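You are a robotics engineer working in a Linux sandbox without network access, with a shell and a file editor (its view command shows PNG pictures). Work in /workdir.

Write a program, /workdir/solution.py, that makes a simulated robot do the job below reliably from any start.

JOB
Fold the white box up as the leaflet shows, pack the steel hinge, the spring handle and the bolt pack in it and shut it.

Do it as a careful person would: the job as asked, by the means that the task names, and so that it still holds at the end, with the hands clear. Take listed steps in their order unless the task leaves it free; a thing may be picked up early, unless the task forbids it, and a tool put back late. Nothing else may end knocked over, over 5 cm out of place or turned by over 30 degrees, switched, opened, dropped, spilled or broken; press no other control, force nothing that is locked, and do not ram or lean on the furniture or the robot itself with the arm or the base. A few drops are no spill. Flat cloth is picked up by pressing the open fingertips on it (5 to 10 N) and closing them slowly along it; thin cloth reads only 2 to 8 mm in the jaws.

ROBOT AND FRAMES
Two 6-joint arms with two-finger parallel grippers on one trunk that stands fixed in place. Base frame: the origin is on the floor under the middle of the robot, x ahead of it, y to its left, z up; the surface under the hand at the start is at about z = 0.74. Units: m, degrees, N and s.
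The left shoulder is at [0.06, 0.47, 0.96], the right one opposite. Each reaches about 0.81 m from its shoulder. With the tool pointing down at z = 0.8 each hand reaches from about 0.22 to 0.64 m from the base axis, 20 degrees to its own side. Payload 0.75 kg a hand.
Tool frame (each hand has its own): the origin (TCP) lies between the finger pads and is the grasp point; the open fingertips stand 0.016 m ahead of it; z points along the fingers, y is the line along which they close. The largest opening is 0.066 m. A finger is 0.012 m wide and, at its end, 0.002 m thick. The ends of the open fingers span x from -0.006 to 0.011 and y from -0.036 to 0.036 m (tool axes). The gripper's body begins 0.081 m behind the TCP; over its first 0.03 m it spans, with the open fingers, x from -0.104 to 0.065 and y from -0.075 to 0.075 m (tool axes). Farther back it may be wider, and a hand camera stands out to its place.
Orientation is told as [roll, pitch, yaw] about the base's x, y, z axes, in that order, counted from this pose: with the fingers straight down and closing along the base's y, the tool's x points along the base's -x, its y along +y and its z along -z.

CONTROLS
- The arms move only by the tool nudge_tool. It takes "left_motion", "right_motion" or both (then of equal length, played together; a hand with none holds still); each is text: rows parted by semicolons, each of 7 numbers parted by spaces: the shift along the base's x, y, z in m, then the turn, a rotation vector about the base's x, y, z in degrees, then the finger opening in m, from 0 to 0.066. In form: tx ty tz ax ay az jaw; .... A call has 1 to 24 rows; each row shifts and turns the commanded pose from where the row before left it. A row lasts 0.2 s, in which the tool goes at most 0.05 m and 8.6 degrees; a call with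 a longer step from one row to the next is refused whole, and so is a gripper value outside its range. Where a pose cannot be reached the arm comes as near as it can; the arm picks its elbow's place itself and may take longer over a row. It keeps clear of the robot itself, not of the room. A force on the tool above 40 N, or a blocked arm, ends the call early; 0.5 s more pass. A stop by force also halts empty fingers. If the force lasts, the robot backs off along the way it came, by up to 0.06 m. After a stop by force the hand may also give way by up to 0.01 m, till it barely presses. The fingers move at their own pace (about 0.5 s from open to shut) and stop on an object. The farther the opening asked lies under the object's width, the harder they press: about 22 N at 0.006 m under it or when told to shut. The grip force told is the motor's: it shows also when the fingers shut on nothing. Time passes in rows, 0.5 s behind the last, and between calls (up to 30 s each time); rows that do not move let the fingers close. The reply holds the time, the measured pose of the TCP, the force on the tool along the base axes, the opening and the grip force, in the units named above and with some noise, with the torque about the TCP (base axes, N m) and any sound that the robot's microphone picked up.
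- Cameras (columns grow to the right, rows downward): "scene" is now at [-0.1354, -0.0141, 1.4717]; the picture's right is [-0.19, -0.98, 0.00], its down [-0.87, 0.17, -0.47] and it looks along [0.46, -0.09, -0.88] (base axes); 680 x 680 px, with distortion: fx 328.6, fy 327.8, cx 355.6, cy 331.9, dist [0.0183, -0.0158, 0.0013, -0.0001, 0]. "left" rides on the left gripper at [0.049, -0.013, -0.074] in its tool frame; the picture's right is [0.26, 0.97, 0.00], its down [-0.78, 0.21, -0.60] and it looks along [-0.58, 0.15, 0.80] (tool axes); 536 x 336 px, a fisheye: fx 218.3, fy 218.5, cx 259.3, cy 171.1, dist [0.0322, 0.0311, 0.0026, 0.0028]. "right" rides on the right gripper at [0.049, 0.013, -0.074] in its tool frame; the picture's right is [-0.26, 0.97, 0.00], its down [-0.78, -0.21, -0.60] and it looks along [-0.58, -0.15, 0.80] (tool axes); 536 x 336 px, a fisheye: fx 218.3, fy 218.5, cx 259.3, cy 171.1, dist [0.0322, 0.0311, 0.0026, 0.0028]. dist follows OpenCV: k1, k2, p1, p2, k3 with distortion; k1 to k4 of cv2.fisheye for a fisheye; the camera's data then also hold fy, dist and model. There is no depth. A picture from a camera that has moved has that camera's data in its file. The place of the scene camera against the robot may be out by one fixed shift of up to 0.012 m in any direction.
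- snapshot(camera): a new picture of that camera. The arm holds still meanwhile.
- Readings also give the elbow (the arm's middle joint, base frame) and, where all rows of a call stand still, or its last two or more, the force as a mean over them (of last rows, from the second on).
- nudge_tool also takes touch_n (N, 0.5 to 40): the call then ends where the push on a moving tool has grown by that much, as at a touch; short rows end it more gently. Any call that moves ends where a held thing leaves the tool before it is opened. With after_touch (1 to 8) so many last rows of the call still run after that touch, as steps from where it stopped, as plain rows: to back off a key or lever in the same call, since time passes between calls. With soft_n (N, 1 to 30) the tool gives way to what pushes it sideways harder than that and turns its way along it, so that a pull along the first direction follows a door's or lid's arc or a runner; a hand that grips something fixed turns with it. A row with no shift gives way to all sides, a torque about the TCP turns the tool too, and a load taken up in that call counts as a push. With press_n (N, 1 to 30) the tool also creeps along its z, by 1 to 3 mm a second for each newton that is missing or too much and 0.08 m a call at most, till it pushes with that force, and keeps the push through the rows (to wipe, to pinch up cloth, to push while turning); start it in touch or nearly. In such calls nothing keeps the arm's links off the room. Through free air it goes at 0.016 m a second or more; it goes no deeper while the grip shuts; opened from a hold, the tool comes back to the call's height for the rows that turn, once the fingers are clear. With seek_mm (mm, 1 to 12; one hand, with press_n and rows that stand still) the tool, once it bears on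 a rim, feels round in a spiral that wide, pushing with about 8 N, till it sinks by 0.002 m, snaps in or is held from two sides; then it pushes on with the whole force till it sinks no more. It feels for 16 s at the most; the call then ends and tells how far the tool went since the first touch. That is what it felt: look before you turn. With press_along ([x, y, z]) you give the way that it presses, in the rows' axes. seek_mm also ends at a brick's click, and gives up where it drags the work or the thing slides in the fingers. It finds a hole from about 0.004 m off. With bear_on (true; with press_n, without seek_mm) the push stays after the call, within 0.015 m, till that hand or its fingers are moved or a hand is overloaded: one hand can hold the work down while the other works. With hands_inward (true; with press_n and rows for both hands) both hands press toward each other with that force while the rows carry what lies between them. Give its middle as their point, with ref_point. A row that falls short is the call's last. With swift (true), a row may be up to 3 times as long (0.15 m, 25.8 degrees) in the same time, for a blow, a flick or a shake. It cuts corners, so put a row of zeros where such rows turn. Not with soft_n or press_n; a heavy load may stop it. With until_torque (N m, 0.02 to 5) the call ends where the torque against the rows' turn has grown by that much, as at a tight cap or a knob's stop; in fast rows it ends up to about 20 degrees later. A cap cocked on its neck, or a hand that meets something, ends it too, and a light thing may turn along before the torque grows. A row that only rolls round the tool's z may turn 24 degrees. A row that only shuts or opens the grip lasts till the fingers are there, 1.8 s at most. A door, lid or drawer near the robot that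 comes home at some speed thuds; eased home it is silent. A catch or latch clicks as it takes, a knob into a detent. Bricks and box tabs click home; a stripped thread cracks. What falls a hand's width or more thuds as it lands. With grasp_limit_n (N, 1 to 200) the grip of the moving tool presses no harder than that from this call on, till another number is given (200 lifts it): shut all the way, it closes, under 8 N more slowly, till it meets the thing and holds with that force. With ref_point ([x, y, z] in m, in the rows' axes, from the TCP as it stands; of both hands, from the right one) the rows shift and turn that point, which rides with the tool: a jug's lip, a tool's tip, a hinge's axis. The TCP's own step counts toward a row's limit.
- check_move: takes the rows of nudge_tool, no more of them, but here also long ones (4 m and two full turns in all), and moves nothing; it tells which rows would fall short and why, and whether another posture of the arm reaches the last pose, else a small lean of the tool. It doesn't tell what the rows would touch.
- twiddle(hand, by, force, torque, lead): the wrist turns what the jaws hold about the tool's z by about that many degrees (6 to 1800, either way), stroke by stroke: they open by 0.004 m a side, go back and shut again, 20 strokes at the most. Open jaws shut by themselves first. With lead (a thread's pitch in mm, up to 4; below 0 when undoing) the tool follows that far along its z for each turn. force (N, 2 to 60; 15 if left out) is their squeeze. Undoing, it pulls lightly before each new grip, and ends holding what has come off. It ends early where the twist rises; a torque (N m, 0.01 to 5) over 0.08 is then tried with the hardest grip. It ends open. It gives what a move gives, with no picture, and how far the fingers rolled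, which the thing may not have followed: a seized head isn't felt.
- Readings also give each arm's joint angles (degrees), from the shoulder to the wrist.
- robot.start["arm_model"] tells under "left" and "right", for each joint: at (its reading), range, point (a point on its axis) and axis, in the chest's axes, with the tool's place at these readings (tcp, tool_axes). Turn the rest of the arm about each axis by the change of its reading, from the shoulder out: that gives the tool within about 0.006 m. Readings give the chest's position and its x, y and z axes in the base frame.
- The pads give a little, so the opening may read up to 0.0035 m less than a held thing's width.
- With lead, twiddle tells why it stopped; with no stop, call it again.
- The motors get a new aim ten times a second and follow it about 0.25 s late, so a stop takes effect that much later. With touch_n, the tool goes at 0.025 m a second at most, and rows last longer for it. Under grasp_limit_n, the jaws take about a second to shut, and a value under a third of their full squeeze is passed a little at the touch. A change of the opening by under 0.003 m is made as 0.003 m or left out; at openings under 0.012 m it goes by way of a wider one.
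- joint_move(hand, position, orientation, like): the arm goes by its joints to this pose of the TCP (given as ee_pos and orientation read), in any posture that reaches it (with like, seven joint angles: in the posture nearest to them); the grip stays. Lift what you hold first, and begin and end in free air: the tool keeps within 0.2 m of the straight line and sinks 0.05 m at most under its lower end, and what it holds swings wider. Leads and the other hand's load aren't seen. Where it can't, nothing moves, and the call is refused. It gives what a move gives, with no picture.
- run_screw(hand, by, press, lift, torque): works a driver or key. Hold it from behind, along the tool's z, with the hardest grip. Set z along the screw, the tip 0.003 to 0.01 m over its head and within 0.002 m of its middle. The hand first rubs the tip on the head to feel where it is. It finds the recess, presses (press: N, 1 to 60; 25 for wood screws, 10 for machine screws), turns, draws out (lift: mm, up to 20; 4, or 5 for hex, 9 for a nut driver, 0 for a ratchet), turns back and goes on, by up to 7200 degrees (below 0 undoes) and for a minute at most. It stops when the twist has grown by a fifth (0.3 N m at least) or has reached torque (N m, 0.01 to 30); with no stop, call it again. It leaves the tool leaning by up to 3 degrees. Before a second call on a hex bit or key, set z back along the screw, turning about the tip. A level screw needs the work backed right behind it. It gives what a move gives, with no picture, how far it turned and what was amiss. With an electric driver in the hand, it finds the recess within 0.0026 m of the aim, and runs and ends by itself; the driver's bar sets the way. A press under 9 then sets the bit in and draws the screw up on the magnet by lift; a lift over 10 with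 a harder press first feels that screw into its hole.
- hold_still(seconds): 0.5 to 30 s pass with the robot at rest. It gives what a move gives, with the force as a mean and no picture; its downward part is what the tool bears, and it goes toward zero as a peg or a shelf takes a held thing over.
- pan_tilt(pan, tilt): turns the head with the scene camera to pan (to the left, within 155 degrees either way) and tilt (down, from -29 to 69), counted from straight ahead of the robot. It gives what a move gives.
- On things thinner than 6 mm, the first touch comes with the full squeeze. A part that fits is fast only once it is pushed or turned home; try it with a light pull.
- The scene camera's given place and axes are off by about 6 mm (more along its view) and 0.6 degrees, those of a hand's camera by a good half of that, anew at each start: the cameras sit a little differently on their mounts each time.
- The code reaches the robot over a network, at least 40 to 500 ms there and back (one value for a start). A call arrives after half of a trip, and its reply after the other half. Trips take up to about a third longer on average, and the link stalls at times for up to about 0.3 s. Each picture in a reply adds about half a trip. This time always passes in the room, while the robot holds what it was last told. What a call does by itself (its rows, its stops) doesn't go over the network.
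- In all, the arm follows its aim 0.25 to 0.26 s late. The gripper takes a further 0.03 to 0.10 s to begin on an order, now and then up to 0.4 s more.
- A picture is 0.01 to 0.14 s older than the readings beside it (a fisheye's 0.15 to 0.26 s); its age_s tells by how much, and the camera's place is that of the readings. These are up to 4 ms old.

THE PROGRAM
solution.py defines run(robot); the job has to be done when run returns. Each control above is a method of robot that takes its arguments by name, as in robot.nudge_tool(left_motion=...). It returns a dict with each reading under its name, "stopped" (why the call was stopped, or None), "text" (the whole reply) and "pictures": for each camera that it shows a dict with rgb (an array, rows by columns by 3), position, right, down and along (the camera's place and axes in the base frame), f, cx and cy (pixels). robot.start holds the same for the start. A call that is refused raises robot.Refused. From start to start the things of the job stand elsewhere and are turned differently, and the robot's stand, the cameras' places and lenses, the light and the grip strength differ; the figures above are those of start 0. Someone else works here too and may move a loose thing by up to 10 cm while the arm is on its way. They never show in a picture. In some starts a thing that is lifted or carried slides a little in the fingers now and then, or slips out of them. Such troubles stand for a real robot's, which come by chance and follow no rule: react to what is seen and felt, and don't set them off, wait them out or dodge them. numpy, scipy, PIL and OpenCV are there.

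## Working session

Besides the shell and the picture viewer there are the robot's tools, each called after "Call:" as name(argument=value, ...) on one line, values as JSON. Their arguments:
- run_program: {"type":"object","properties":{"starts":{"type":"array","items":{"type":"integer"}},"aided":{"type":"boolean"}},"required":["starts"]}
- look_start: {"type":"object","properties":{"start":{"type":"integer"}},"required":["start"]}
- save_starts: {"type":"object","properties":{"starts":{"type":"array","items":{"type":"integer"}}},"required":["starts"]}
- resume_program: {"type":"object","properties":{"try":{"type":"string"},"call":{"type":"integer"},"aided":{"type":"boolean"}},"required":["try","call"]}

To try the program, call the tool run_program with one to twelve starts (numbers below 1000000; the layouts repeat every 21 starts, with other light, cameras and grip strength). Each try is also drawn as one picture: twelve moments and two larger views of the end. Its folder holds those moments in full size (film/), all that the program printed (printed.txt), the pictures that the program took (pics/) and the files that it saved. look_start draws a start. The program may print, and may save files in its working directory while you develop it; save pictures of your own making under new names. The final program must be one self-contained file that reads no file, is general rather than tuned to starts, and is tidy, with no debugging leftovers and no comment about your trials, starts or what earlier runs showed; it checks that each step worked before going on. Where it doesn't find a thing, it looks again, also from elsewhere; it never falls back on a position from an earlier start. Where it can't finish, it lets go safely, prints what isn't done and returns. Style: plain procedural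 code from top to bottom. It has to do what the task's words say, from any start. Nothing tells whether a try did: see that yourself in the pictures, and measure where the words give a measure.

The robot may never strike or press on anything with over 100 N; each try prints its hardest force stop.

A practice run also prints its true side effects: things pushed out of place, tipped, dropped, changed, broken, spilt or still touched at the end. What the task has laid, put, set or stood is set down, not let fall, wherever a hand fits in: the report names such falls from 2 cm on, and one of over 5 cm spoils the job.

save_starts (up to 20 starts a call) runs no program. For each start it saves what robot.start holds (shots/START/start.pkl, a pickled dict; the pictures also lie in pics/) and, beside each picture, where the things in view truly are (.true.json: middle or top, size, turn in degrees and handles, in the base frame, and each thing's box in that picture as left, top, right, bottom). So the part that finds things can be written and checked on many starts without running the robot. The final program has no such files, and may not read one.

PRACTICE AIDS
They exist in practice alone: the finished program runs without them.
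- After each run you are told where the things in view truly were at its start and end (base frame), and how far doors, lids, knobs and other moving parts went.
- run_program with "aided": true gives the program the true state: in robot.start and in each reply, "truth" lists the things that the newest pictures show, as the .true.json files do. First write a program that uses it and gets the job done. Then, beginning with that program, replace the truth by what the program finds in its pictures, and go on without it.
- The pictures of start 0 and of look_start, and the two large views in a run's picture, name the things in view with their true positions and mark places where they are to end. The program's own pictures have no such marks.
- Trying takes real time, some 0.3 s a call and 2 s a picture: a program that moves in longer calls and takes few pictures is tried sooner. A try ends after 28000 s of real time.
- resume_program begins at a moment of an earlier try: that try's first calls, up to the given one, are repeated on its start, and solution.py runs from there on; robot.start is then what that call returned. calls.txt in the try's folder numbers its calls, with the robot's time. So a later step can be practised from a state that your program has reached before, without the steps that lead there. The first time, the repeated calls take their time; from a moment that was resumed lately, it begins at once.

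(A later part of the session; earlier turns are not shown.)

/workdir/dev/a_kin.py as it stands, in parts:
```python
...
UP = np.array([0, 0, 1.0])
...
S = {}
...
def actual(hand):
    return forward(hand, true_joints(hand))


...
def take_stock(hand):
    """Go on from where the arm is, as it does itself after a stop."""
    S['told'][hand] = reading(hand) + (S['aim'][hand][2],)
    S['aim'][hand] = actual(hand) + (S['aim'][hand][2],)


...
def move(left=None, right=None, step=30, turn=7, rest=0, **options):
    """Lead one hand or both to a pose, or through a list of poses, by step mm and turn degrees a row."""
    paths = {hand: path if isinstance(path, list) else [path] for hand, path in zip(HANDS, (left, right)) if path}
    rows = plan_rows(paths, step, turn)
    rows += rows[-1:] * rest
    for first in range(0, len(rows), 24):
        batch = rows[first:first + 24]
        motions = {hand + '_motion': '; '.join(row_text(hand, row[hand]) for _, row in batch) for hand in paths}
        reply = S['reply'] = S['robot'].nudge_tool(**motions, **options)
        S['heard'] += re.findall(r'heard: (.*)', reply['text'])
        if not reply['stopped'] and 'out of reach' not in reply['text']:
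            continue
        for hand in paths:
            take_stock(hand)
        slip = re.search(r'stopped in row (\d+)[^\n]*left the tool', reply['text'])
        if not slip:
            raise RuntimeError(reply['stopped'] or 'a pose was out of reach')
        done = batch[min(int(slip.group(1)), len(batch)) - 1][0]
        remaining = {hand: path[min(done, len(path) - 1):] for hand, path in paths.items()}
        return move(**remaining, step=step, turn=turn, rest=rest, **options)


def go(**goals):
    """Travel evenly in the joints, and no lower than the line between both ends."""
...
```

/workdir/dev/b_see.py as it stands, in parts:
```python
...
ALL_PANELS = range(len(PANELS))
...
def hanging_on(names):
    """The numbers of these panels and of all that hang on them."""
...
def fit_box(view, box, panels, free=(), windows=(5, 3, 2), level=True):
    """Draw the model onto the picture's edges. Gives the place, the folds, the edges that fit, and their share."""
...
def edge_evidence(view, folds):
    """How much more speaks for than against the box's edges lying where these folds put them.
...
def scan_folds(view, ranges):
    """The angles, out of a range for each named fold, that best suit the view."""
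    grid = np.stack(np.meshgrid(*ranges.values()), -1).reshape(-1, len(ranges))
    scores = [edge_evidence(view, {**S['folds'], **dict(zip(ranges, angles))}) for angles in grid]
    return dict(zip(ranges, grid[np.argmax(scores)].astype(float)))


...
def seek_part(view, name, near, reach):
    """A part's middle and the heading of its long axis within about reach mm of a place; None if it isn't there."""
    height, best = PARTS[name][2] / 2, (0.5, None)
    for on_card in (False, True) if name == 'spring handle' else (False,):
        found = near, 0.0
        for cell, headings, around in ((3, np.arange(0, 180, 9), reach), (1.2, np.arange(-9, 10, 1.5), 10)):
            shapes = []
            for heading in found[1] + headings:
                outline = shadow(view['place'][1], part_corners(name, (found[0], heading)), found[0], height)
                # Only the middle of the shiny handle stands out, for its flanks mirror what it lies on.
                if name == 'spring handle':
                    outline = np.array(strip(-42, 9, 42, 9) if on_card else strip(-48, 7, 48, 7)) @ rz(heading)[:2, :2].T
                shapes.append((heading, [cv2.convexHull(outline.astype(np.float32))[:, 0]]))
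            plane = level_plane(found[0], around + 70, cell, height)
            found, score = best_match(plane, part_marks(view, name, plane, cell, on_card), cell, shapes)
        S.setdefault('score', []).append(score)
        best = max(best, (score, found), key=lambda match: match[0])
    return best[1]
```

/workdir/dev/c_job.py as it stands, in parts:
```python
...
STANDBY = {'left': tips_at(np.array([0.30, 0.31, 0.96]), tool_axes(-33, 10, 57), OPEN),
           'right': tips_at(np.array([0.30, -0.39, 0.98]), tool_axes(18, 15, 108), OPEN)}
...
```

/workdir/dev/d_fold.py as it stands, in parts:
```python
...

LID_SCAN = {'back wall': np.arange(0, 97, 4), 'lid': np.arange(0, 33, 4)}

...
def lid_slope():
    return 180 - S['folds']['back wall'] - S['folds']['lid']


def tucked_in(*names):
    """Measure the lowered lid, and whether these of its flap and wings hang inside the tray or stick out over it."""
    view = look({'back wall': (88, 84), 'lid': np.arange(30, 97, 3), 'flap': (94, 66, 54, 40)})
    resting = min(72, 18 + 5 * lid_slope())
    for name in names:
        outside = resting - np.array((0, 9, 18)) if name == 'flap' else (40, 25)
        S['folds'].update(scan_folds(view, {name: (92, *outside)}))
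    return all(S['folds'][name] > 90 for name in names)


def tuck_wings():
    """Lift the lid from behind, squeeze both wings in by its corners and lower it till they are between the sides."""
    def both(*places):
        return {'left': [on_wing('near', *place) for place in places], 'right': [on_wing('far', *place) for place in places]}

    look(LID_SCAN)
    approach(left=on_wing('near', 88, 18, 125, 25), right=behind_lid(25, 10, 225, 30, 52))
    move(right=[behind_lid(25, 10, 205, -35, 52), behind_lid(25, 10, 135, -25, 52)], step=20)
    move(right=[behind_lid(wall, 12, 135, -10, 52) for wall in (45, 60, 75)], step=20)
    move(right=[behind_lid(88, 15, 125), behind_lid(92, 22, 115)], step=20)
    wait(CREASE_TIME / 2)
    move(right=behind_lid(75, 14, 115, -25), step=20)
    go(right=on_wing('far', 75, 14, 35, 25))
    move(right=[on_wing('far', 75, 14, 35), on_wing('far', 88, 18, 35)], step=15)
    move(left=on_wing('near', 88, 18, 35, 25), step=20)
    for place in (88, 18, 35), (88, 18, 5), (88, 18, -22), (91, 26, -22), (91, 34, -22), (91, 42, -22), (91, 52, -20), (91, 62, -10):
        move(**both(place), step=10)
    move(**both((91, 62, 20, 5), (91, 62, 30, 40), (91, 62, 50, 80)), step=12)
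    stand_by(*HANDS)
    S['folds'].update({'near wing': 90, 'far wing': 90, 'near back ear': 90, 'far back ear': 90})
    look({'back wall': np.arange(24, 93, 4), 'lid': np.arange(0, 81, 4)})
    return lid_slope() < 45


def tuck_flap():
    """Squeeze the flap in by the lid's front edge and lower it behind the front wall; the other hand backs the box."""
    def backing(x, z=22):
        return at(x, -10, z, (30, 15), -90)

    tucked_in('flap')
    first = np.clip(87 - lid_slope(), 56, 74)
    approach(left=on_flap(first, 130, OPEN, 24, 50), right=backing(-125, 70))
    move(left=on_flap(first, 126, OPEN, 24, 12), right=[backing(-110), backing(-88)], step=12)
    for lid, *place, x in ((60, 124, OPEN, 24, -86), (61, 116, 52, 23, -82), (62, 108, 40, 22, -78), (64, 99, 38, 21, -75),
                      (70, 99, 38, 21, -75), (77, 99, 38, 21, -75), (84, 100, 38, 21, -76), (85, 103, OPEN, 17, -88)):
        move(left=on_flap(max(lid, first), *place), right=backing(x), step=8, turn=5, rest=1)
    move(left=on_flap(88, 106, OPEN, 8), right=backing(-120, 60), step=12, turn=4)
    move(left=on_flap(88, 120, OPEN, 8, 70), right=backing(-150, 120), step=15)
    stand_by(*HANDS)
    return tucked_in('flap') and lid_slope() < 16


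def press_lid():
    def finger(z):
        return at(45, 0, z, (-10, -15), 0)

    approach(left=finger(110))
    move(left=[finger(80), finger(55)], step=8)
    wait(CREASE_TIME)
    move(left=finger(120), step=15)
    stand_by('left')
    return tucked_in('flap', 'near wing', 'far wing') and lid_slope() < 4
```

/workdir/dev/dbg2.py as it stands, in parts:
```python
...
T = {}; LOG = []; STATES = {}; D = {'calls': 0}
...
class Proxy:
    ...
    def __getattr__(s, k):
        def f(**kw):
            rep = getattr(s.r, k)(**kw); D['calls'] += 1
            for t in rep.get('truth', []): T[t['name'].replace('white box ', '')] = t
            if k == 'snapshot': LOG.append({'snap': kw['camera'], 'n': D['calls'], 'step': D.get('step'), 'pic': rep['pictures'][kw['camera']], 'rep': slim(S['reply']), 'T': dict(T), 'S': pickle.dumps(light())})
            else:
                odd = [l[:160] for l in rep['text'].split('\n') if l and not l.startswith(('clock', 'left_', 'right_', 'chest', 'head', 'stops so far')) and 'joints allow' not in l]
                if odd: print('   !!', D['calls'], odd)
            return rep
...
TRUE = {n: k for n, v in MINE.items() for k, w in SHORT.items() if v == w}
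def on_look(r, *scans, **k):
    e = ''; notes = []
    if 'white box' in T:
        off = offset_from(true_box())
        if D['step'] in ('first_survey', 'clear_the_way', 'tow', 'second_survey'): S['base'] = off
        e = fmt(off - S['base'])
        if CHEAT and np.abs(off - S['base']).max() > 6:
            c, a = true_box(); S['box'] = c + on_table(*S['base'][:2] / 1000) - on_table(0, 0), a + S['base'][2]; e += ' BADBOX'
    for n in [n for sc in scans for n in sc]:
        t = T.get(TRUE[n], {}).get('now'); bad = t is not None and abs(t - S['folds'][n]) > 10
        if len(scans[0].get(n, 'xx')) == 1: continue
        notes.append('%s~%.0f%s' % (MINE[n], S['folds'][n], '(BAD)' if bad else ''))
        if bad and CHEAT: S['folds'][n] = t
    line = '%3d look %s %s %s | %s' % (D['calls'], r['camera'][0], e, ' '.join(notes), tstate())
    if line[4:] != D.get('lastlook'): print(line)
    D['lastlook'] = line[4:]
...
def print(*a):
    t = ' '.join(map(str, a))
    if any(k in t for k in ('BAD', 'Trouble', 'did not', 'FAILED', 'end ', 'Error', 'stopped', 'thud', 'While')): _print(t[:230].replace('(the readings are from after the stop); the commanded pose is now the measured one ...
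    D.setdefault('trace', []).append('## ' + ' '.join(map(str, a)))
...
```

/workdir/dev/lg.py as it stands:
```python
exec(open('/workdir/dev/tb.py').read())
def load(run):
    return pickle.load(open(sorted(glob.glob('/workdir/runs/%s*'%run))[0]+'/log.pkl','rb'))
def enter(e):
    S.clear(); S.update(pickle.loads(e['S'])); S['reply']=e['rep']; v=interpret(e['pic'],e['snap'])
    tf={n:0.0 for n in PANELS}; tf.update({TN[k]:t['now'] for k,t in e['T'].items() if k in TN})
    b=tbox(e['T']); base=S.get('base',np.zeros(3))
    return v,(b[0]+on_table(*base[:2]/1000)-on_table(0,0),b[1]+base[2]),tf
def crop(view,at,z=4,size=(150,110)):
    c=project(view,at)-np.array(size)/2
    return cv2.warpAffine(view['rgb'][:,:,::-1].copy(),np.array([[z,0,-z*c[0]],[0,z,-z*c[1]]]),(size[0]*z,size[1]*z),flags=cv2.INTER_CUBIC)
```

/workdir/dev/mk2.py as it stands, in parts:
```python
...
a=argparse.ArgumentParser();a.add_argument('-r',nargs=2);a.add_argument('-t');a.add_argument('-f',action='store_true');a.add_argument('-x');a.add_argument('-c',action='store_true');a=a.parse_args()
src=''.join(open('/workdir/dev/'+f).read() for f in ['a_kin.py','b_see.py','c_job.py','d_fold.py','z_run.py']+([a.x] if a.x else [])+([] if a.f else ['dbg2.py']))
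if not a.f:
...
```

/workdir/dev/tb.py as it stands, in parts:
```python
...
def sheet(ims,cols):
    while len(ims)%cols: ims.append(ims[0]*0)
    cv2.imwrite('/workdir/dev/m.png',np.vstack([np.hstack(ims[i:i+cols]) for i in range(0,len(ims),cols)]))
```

```bash
cd /workdir/dev; python3 - <<'EOF'
s=open('a_kin.py').read()
old=s[s.index("        if not reply['stopped'] and 'out of reach'"):s.index("def go(")]
new='''        ended = re.search(r'(stopped in|out of reach.*?) row (\\d+)', reply['text'])
        if not reply['stopped'] and not ended:
            continue
        for hand in paths:
            take_stock(hand)
        if reply['stopped'] and 'left the tool' not in reply['text']:
            raise RuntimeError(reply['stopped'])
        done = batch[min(int(ended.group(2)), len(batch)) - 1][0]
        remaining = {hand: path[min(done, len(path) - 1):] for hand, path in paths.items()}
        if not reply['stopped']:
            if any(np.linalg.norm(path[0][0] - actual(hand)[0]) > 0.02 for hand, path in remaining.items()):
                raise RuntimeError('a pose was out of reach')
            remaining = {hand: path[1:] for hand, path in remaining.items()}
        if any(remaining.values()):
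            move(**remaining, step=step, turn=turn, rest=rest, **options)
        return


'''
s=s.replace(old,new)
open('a_kin.py','w').write(s)
EOF
grep -h 'left the tool' ../runs/*/trace.txt | cut -c1-200 | sort | uniq | head -3
cat > t23.py <<'EOF'
exec(open('lg.py').read())
ims=[]
for run in sys.argv[1:]:
  for e in load(run):
    if e['step'] not in ('tuck_flap','press_lid','tuck_wings') or e['snap']!='scene': continue
    v,b,tf=enter(e)
    if tf['lid']<50 or np.linalg.norm(actual('left')[0]-STANDBY['left'][0])>0.05: continue
    S['box']=fit_box(v,S['box'],[n for n in ALL_PANELS if n not in hanging_on(['back wall'])])[0]
    S['folds'].update({'near wing':90,'far wing':90})
    S['folds'].update(scan_folds(v,{'back wall': (88, 84), 'lid': np.arange(30, 97, 3), 'flap': (94, 66, 54, 40)}))
    f=S['folds']; print(run,e['n'],'true BW%.0f LID%.0f FL%.0f'%(tf['back wall'],tf['lid'],tf['flap']),'got',f['back wall'],f['lid'],f['flap'],'|',' '.join('%d:%.0f'%(a,edge_evidence(v,{**f,'flap':a})) for a in (92,72,63,54,45,36,27,18,9)),'| NW',' '.join('%d:%.0f'%(a,edge_evidence(v,{**f,'near wing':a})) for a in (92,40,25)),'| FW',' '.join('%d:%.0f'%(a,edge_evidence(v,{**f,'far wing':a})) for a in (92,40,25)))
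    ims.append(crop(v,b[0]+0.04*UP,4,(100,90)))
sheet(ims[:12],4)
EOF
python3 t23.py 069_start4 069_start8 069_start11 069_start18
```

```text
##    !! 149 ['stopped in row 14 (right hand): the held thing left the tool; the commanded pose is now the measured one']
##    !! 269 ['stopped in row 7 (right hand): the held thing left the tool; the commanded pose is now the measured one']
##    !! 302 ['stopped in row 12 (right hand): the held thing left the tool; the commanded pose is now the measured one']
069_start4 436 true BW90 LID63 FL54 got 88.0 63.0 54.0 | 92:46 72:52 63:62 54:85 45:71 36:43 27:39 18:39 9:39 | NW 92:85 40:85 25:84 | FW 92:85 40:46 25:37
069_start4 437 true BW90 LID63 FL54 got 88.0 63.0 54.0 | 92:51 72:57 63:70 54:92 45:68 36:46 27:44 18:43 9:43 | NW 92:92 40:91 25:90 | FW 92:92 40:51 25:43
069_start4 452 true BW90 LID85 FL94 got 84.0 87.0 66.0 | 92:90 72:94 63:77 54:57 45:53 36:52 27:52 18:49 9:49 | NW 92:112 40:84 25:81 | FW 92:112 40:68 25:59
069_start4 459 true BW90 LID90 FL94 got 84.0 93.0 54.0 | 92:123 72:123 63:123 54:129 45:78 36:74 27:74 18:83 9:82 | NW 92:129 40:96 25:95 | FW 92:129 40:60 25:46
069_start8 420 true BW90 LID63 FL54 got 84.0 69.0 40.0 | 92:52 72:66 63:69 54:86 45:113 36:91 27:66 18:63 9:63 | NW 92:106 40:97 25:94 | FW 92:106 40:58 25:48
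069_start8 421 true BW90 LID63 FL54 got 84.0 69.0 40.0 | 92:39 72:56 63:59 54:75 45:102 36:85 27:59 18:54 9:54 | NW 92:98 40:93 25:90 | FW 92:98 40:50 25:41
069_start8 436 true BW90 LID85 FL94 got 84.0 87.0 66.0 | 92:92 72:93 63:92 54:65 45:59 36:58 27:58 18:55 9:55 | NW 92:122 40:82 25:79 | FW 92:122 40:76 25:70
069_start8 441 true BW90 LID85 FL94 got 84.0 87.0 66.0 | 92:97 72:99 63:98 54:70 45:64 36:63 27:63 18:60 9:59 | NW 92:128 40:89 25:86 | FW 92:128 40:80 25:72
069_start8 456 true BW90 LID92 FL94 got 84.0 93.0 54.0 | 92:101 72:101 63:101 54:118 45:65 36:60 27:60 18:68 9:67 | NW 92:118 40:76 25:74 | FW 92:118 40:47 25:36
069_start8 463 true BW90 LID92 FL94 got 88.0 90.0 54.0 | 92:126 72:126 63:126 54:136 45:79 36:75 27:73 18:73 9:79 | NW 92:136 40:94 25:92 | FW 92:136 40:65 25:50
069_start11 406 true BW90 LID60 FL54 got 88.0 63.0 54.0 | 92:106 72:110 63:118 54:151 45:152 36:116 27:107 18:105 9:104 | NW 92:151 40:143 25:143 | FW 92:152 40:130 25:99
069_start11 407 true BW90 LID60 FL54 got 88.0 60.0 54.0 | 92:109 72:119 63:135 54:152 45:123 36:103 27:101 18:102 9:101 | NW 92:152 40:143 25:142 | FW 92:152 40:127 25:95
069_start11 422 true BW90 LID84 FL94 got 88.0 87.0 66.0 | 92:173 72:174 63:170 54:129 45:127 36:119 27:119 18:119 9:119 | NW 92:185 40:152 25:148 | FW 92:185 40:142 25:114
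069_start11 429 true BW90 LID90 FL94 got 88.0 90.0 94.0 | 92:208 72:208 63:208 54:155 45:147 36:144 27:139 18:141 9:150 | NW 92:208 40:173 25:173 | FW 92:208 40:134 25:110
069_start18 410 true BW90 LID64 FL53 got 88.0 66.0 54.0 | 92:48 72:80 63:87 54:120 45:118 36:83 27:79 18:76 9:75 | NW 92:120 40:103 25:100 | FW 92:120 40:77 25:65
069_start18 411 true BW90 LID64 FL53 got 88.0 66.0 54.0 | 92:65 72:97 63:111 54:145 45:111 36:96 27:93 18:90 9:87 | NW 92:145 40:128 25:125 | FW 92:145 40:112 25:93
069_start18 426 true BW89 LID85 FL94 got 88.0 87.0 66.0 | 92:158 72:158 63:139 54:117 45:114 36:109 27:107 18:107 9:106 | NW 92:163 40:133 25:128 | FW 92:164 40:112 25:97
069_start18 433 true BW89 LID91 FL94 got 88.0 90.0 94.0 | 92:177 72:177 63:177 54:124 45:117 36:115 27:112 18:112 9:118 | NW 92:177 40:147 25:146 | FW 92:177 40:106 25:88
```

View /workdir/dev/m.png

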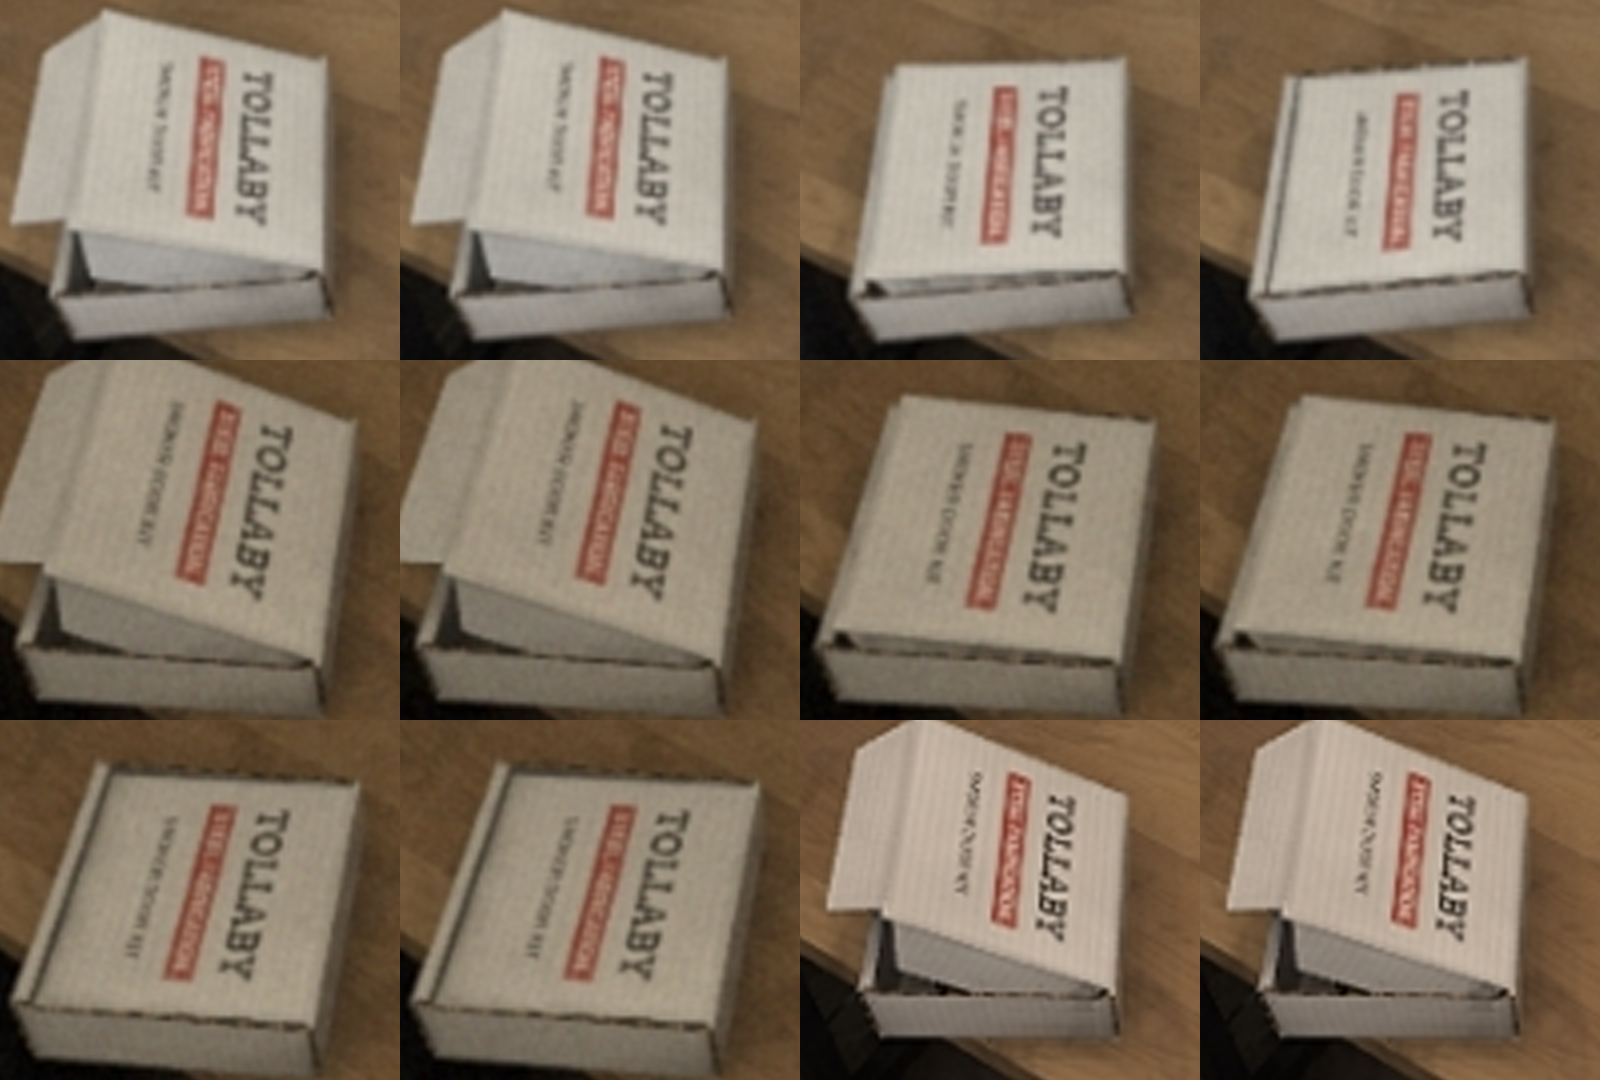

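```bash
cd /workdir/dev; python3 - <<'EOF'
s=open('d_fold.py').read()
old=s[s.index("    resting = min(72"):s.index("def tuck_wings")]
new='''    resting = min(72, 18 + 5 * lid_slope())
    for name in names:
        S['folds'][name] = 92
        outside = scan_folds(view, {name: resting - np.array((0, 9, 18)) if name == 'flap' else (40, 25)})
        if edge_evidence(view, {**S['folds'], **outside}) > edge_evidence(view, S['folds']) + 10:
            S['folds'].update(outside)
    return all(S['folds'][name] > 90 for name in names)


'''
s=s.replace(old,new); open('d_fold.py','w').write(s)
s=open('b_see.py').read()
s=s.replace("        S.setdefault('score', []).append(score)\n",""); open('b_see.py','w').write(s)
s=open('dbg2.py').read()
s=s.replace("            for t in rep.get('truth', []): T[t['name'].replace('white box ', '')] = t\n","            for t in rep.get('truth', []): T[t['name'].replace('white box ', '')] = t\n            D['fresh'] = [t['name'].replace('white box ', '') for t in rep.get('truth', [])]\n")
s=s.replace("bad = t is not None and abs(t - S['folds'][n]) > 10","bad = t is not None and abs(max(t, 0) - S['folds'][n]) > 13 and TRUE[n] in D['fresh'] and not (n == 'flap' and D['step'] in ('tuck_flap', 'press_lid'))")
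s=s.replace("    if any(k in t for k in ('BAD', 'Trouble'","    if any(k in t for k in ('BAD', 'of reach', 'Trouble'")
open('dbg2.py','w').write(s)
EOF
grep -n "S\['score'\]" *.py | head; ./mk2.py
```

```text
t14.py:8:            S['score']=[]; f=seek_part(v,n,on_table(0.3,0.42),300); tr=e['T'].get(n)
t14.py:9:            o+=' | %s %s'%(n.split()[1][:3],' '.join('%.2f'%x for x in S['score']))
t16.py:5:            S['score']=[]; f=seek_part(v,n,on_table(0.3,0.42),300); tr=T[n]
t16.py:6:            o+=' | %s'%(' '.join('%.2f'%x for x in S['score']))
t4.py:9:        f=seek_part(v,n,on_table(0.38,0.4),230) or (np.zeros(3)*np.nan,0); sc=S['score']; o+=' | %5.1f %5.1f %5.1f sc %.2f'%(*((f[0][:2]-T[n]['centre'][:2])*1000),wrap(f[1]-T[n]['yaw'],180),sc)
```

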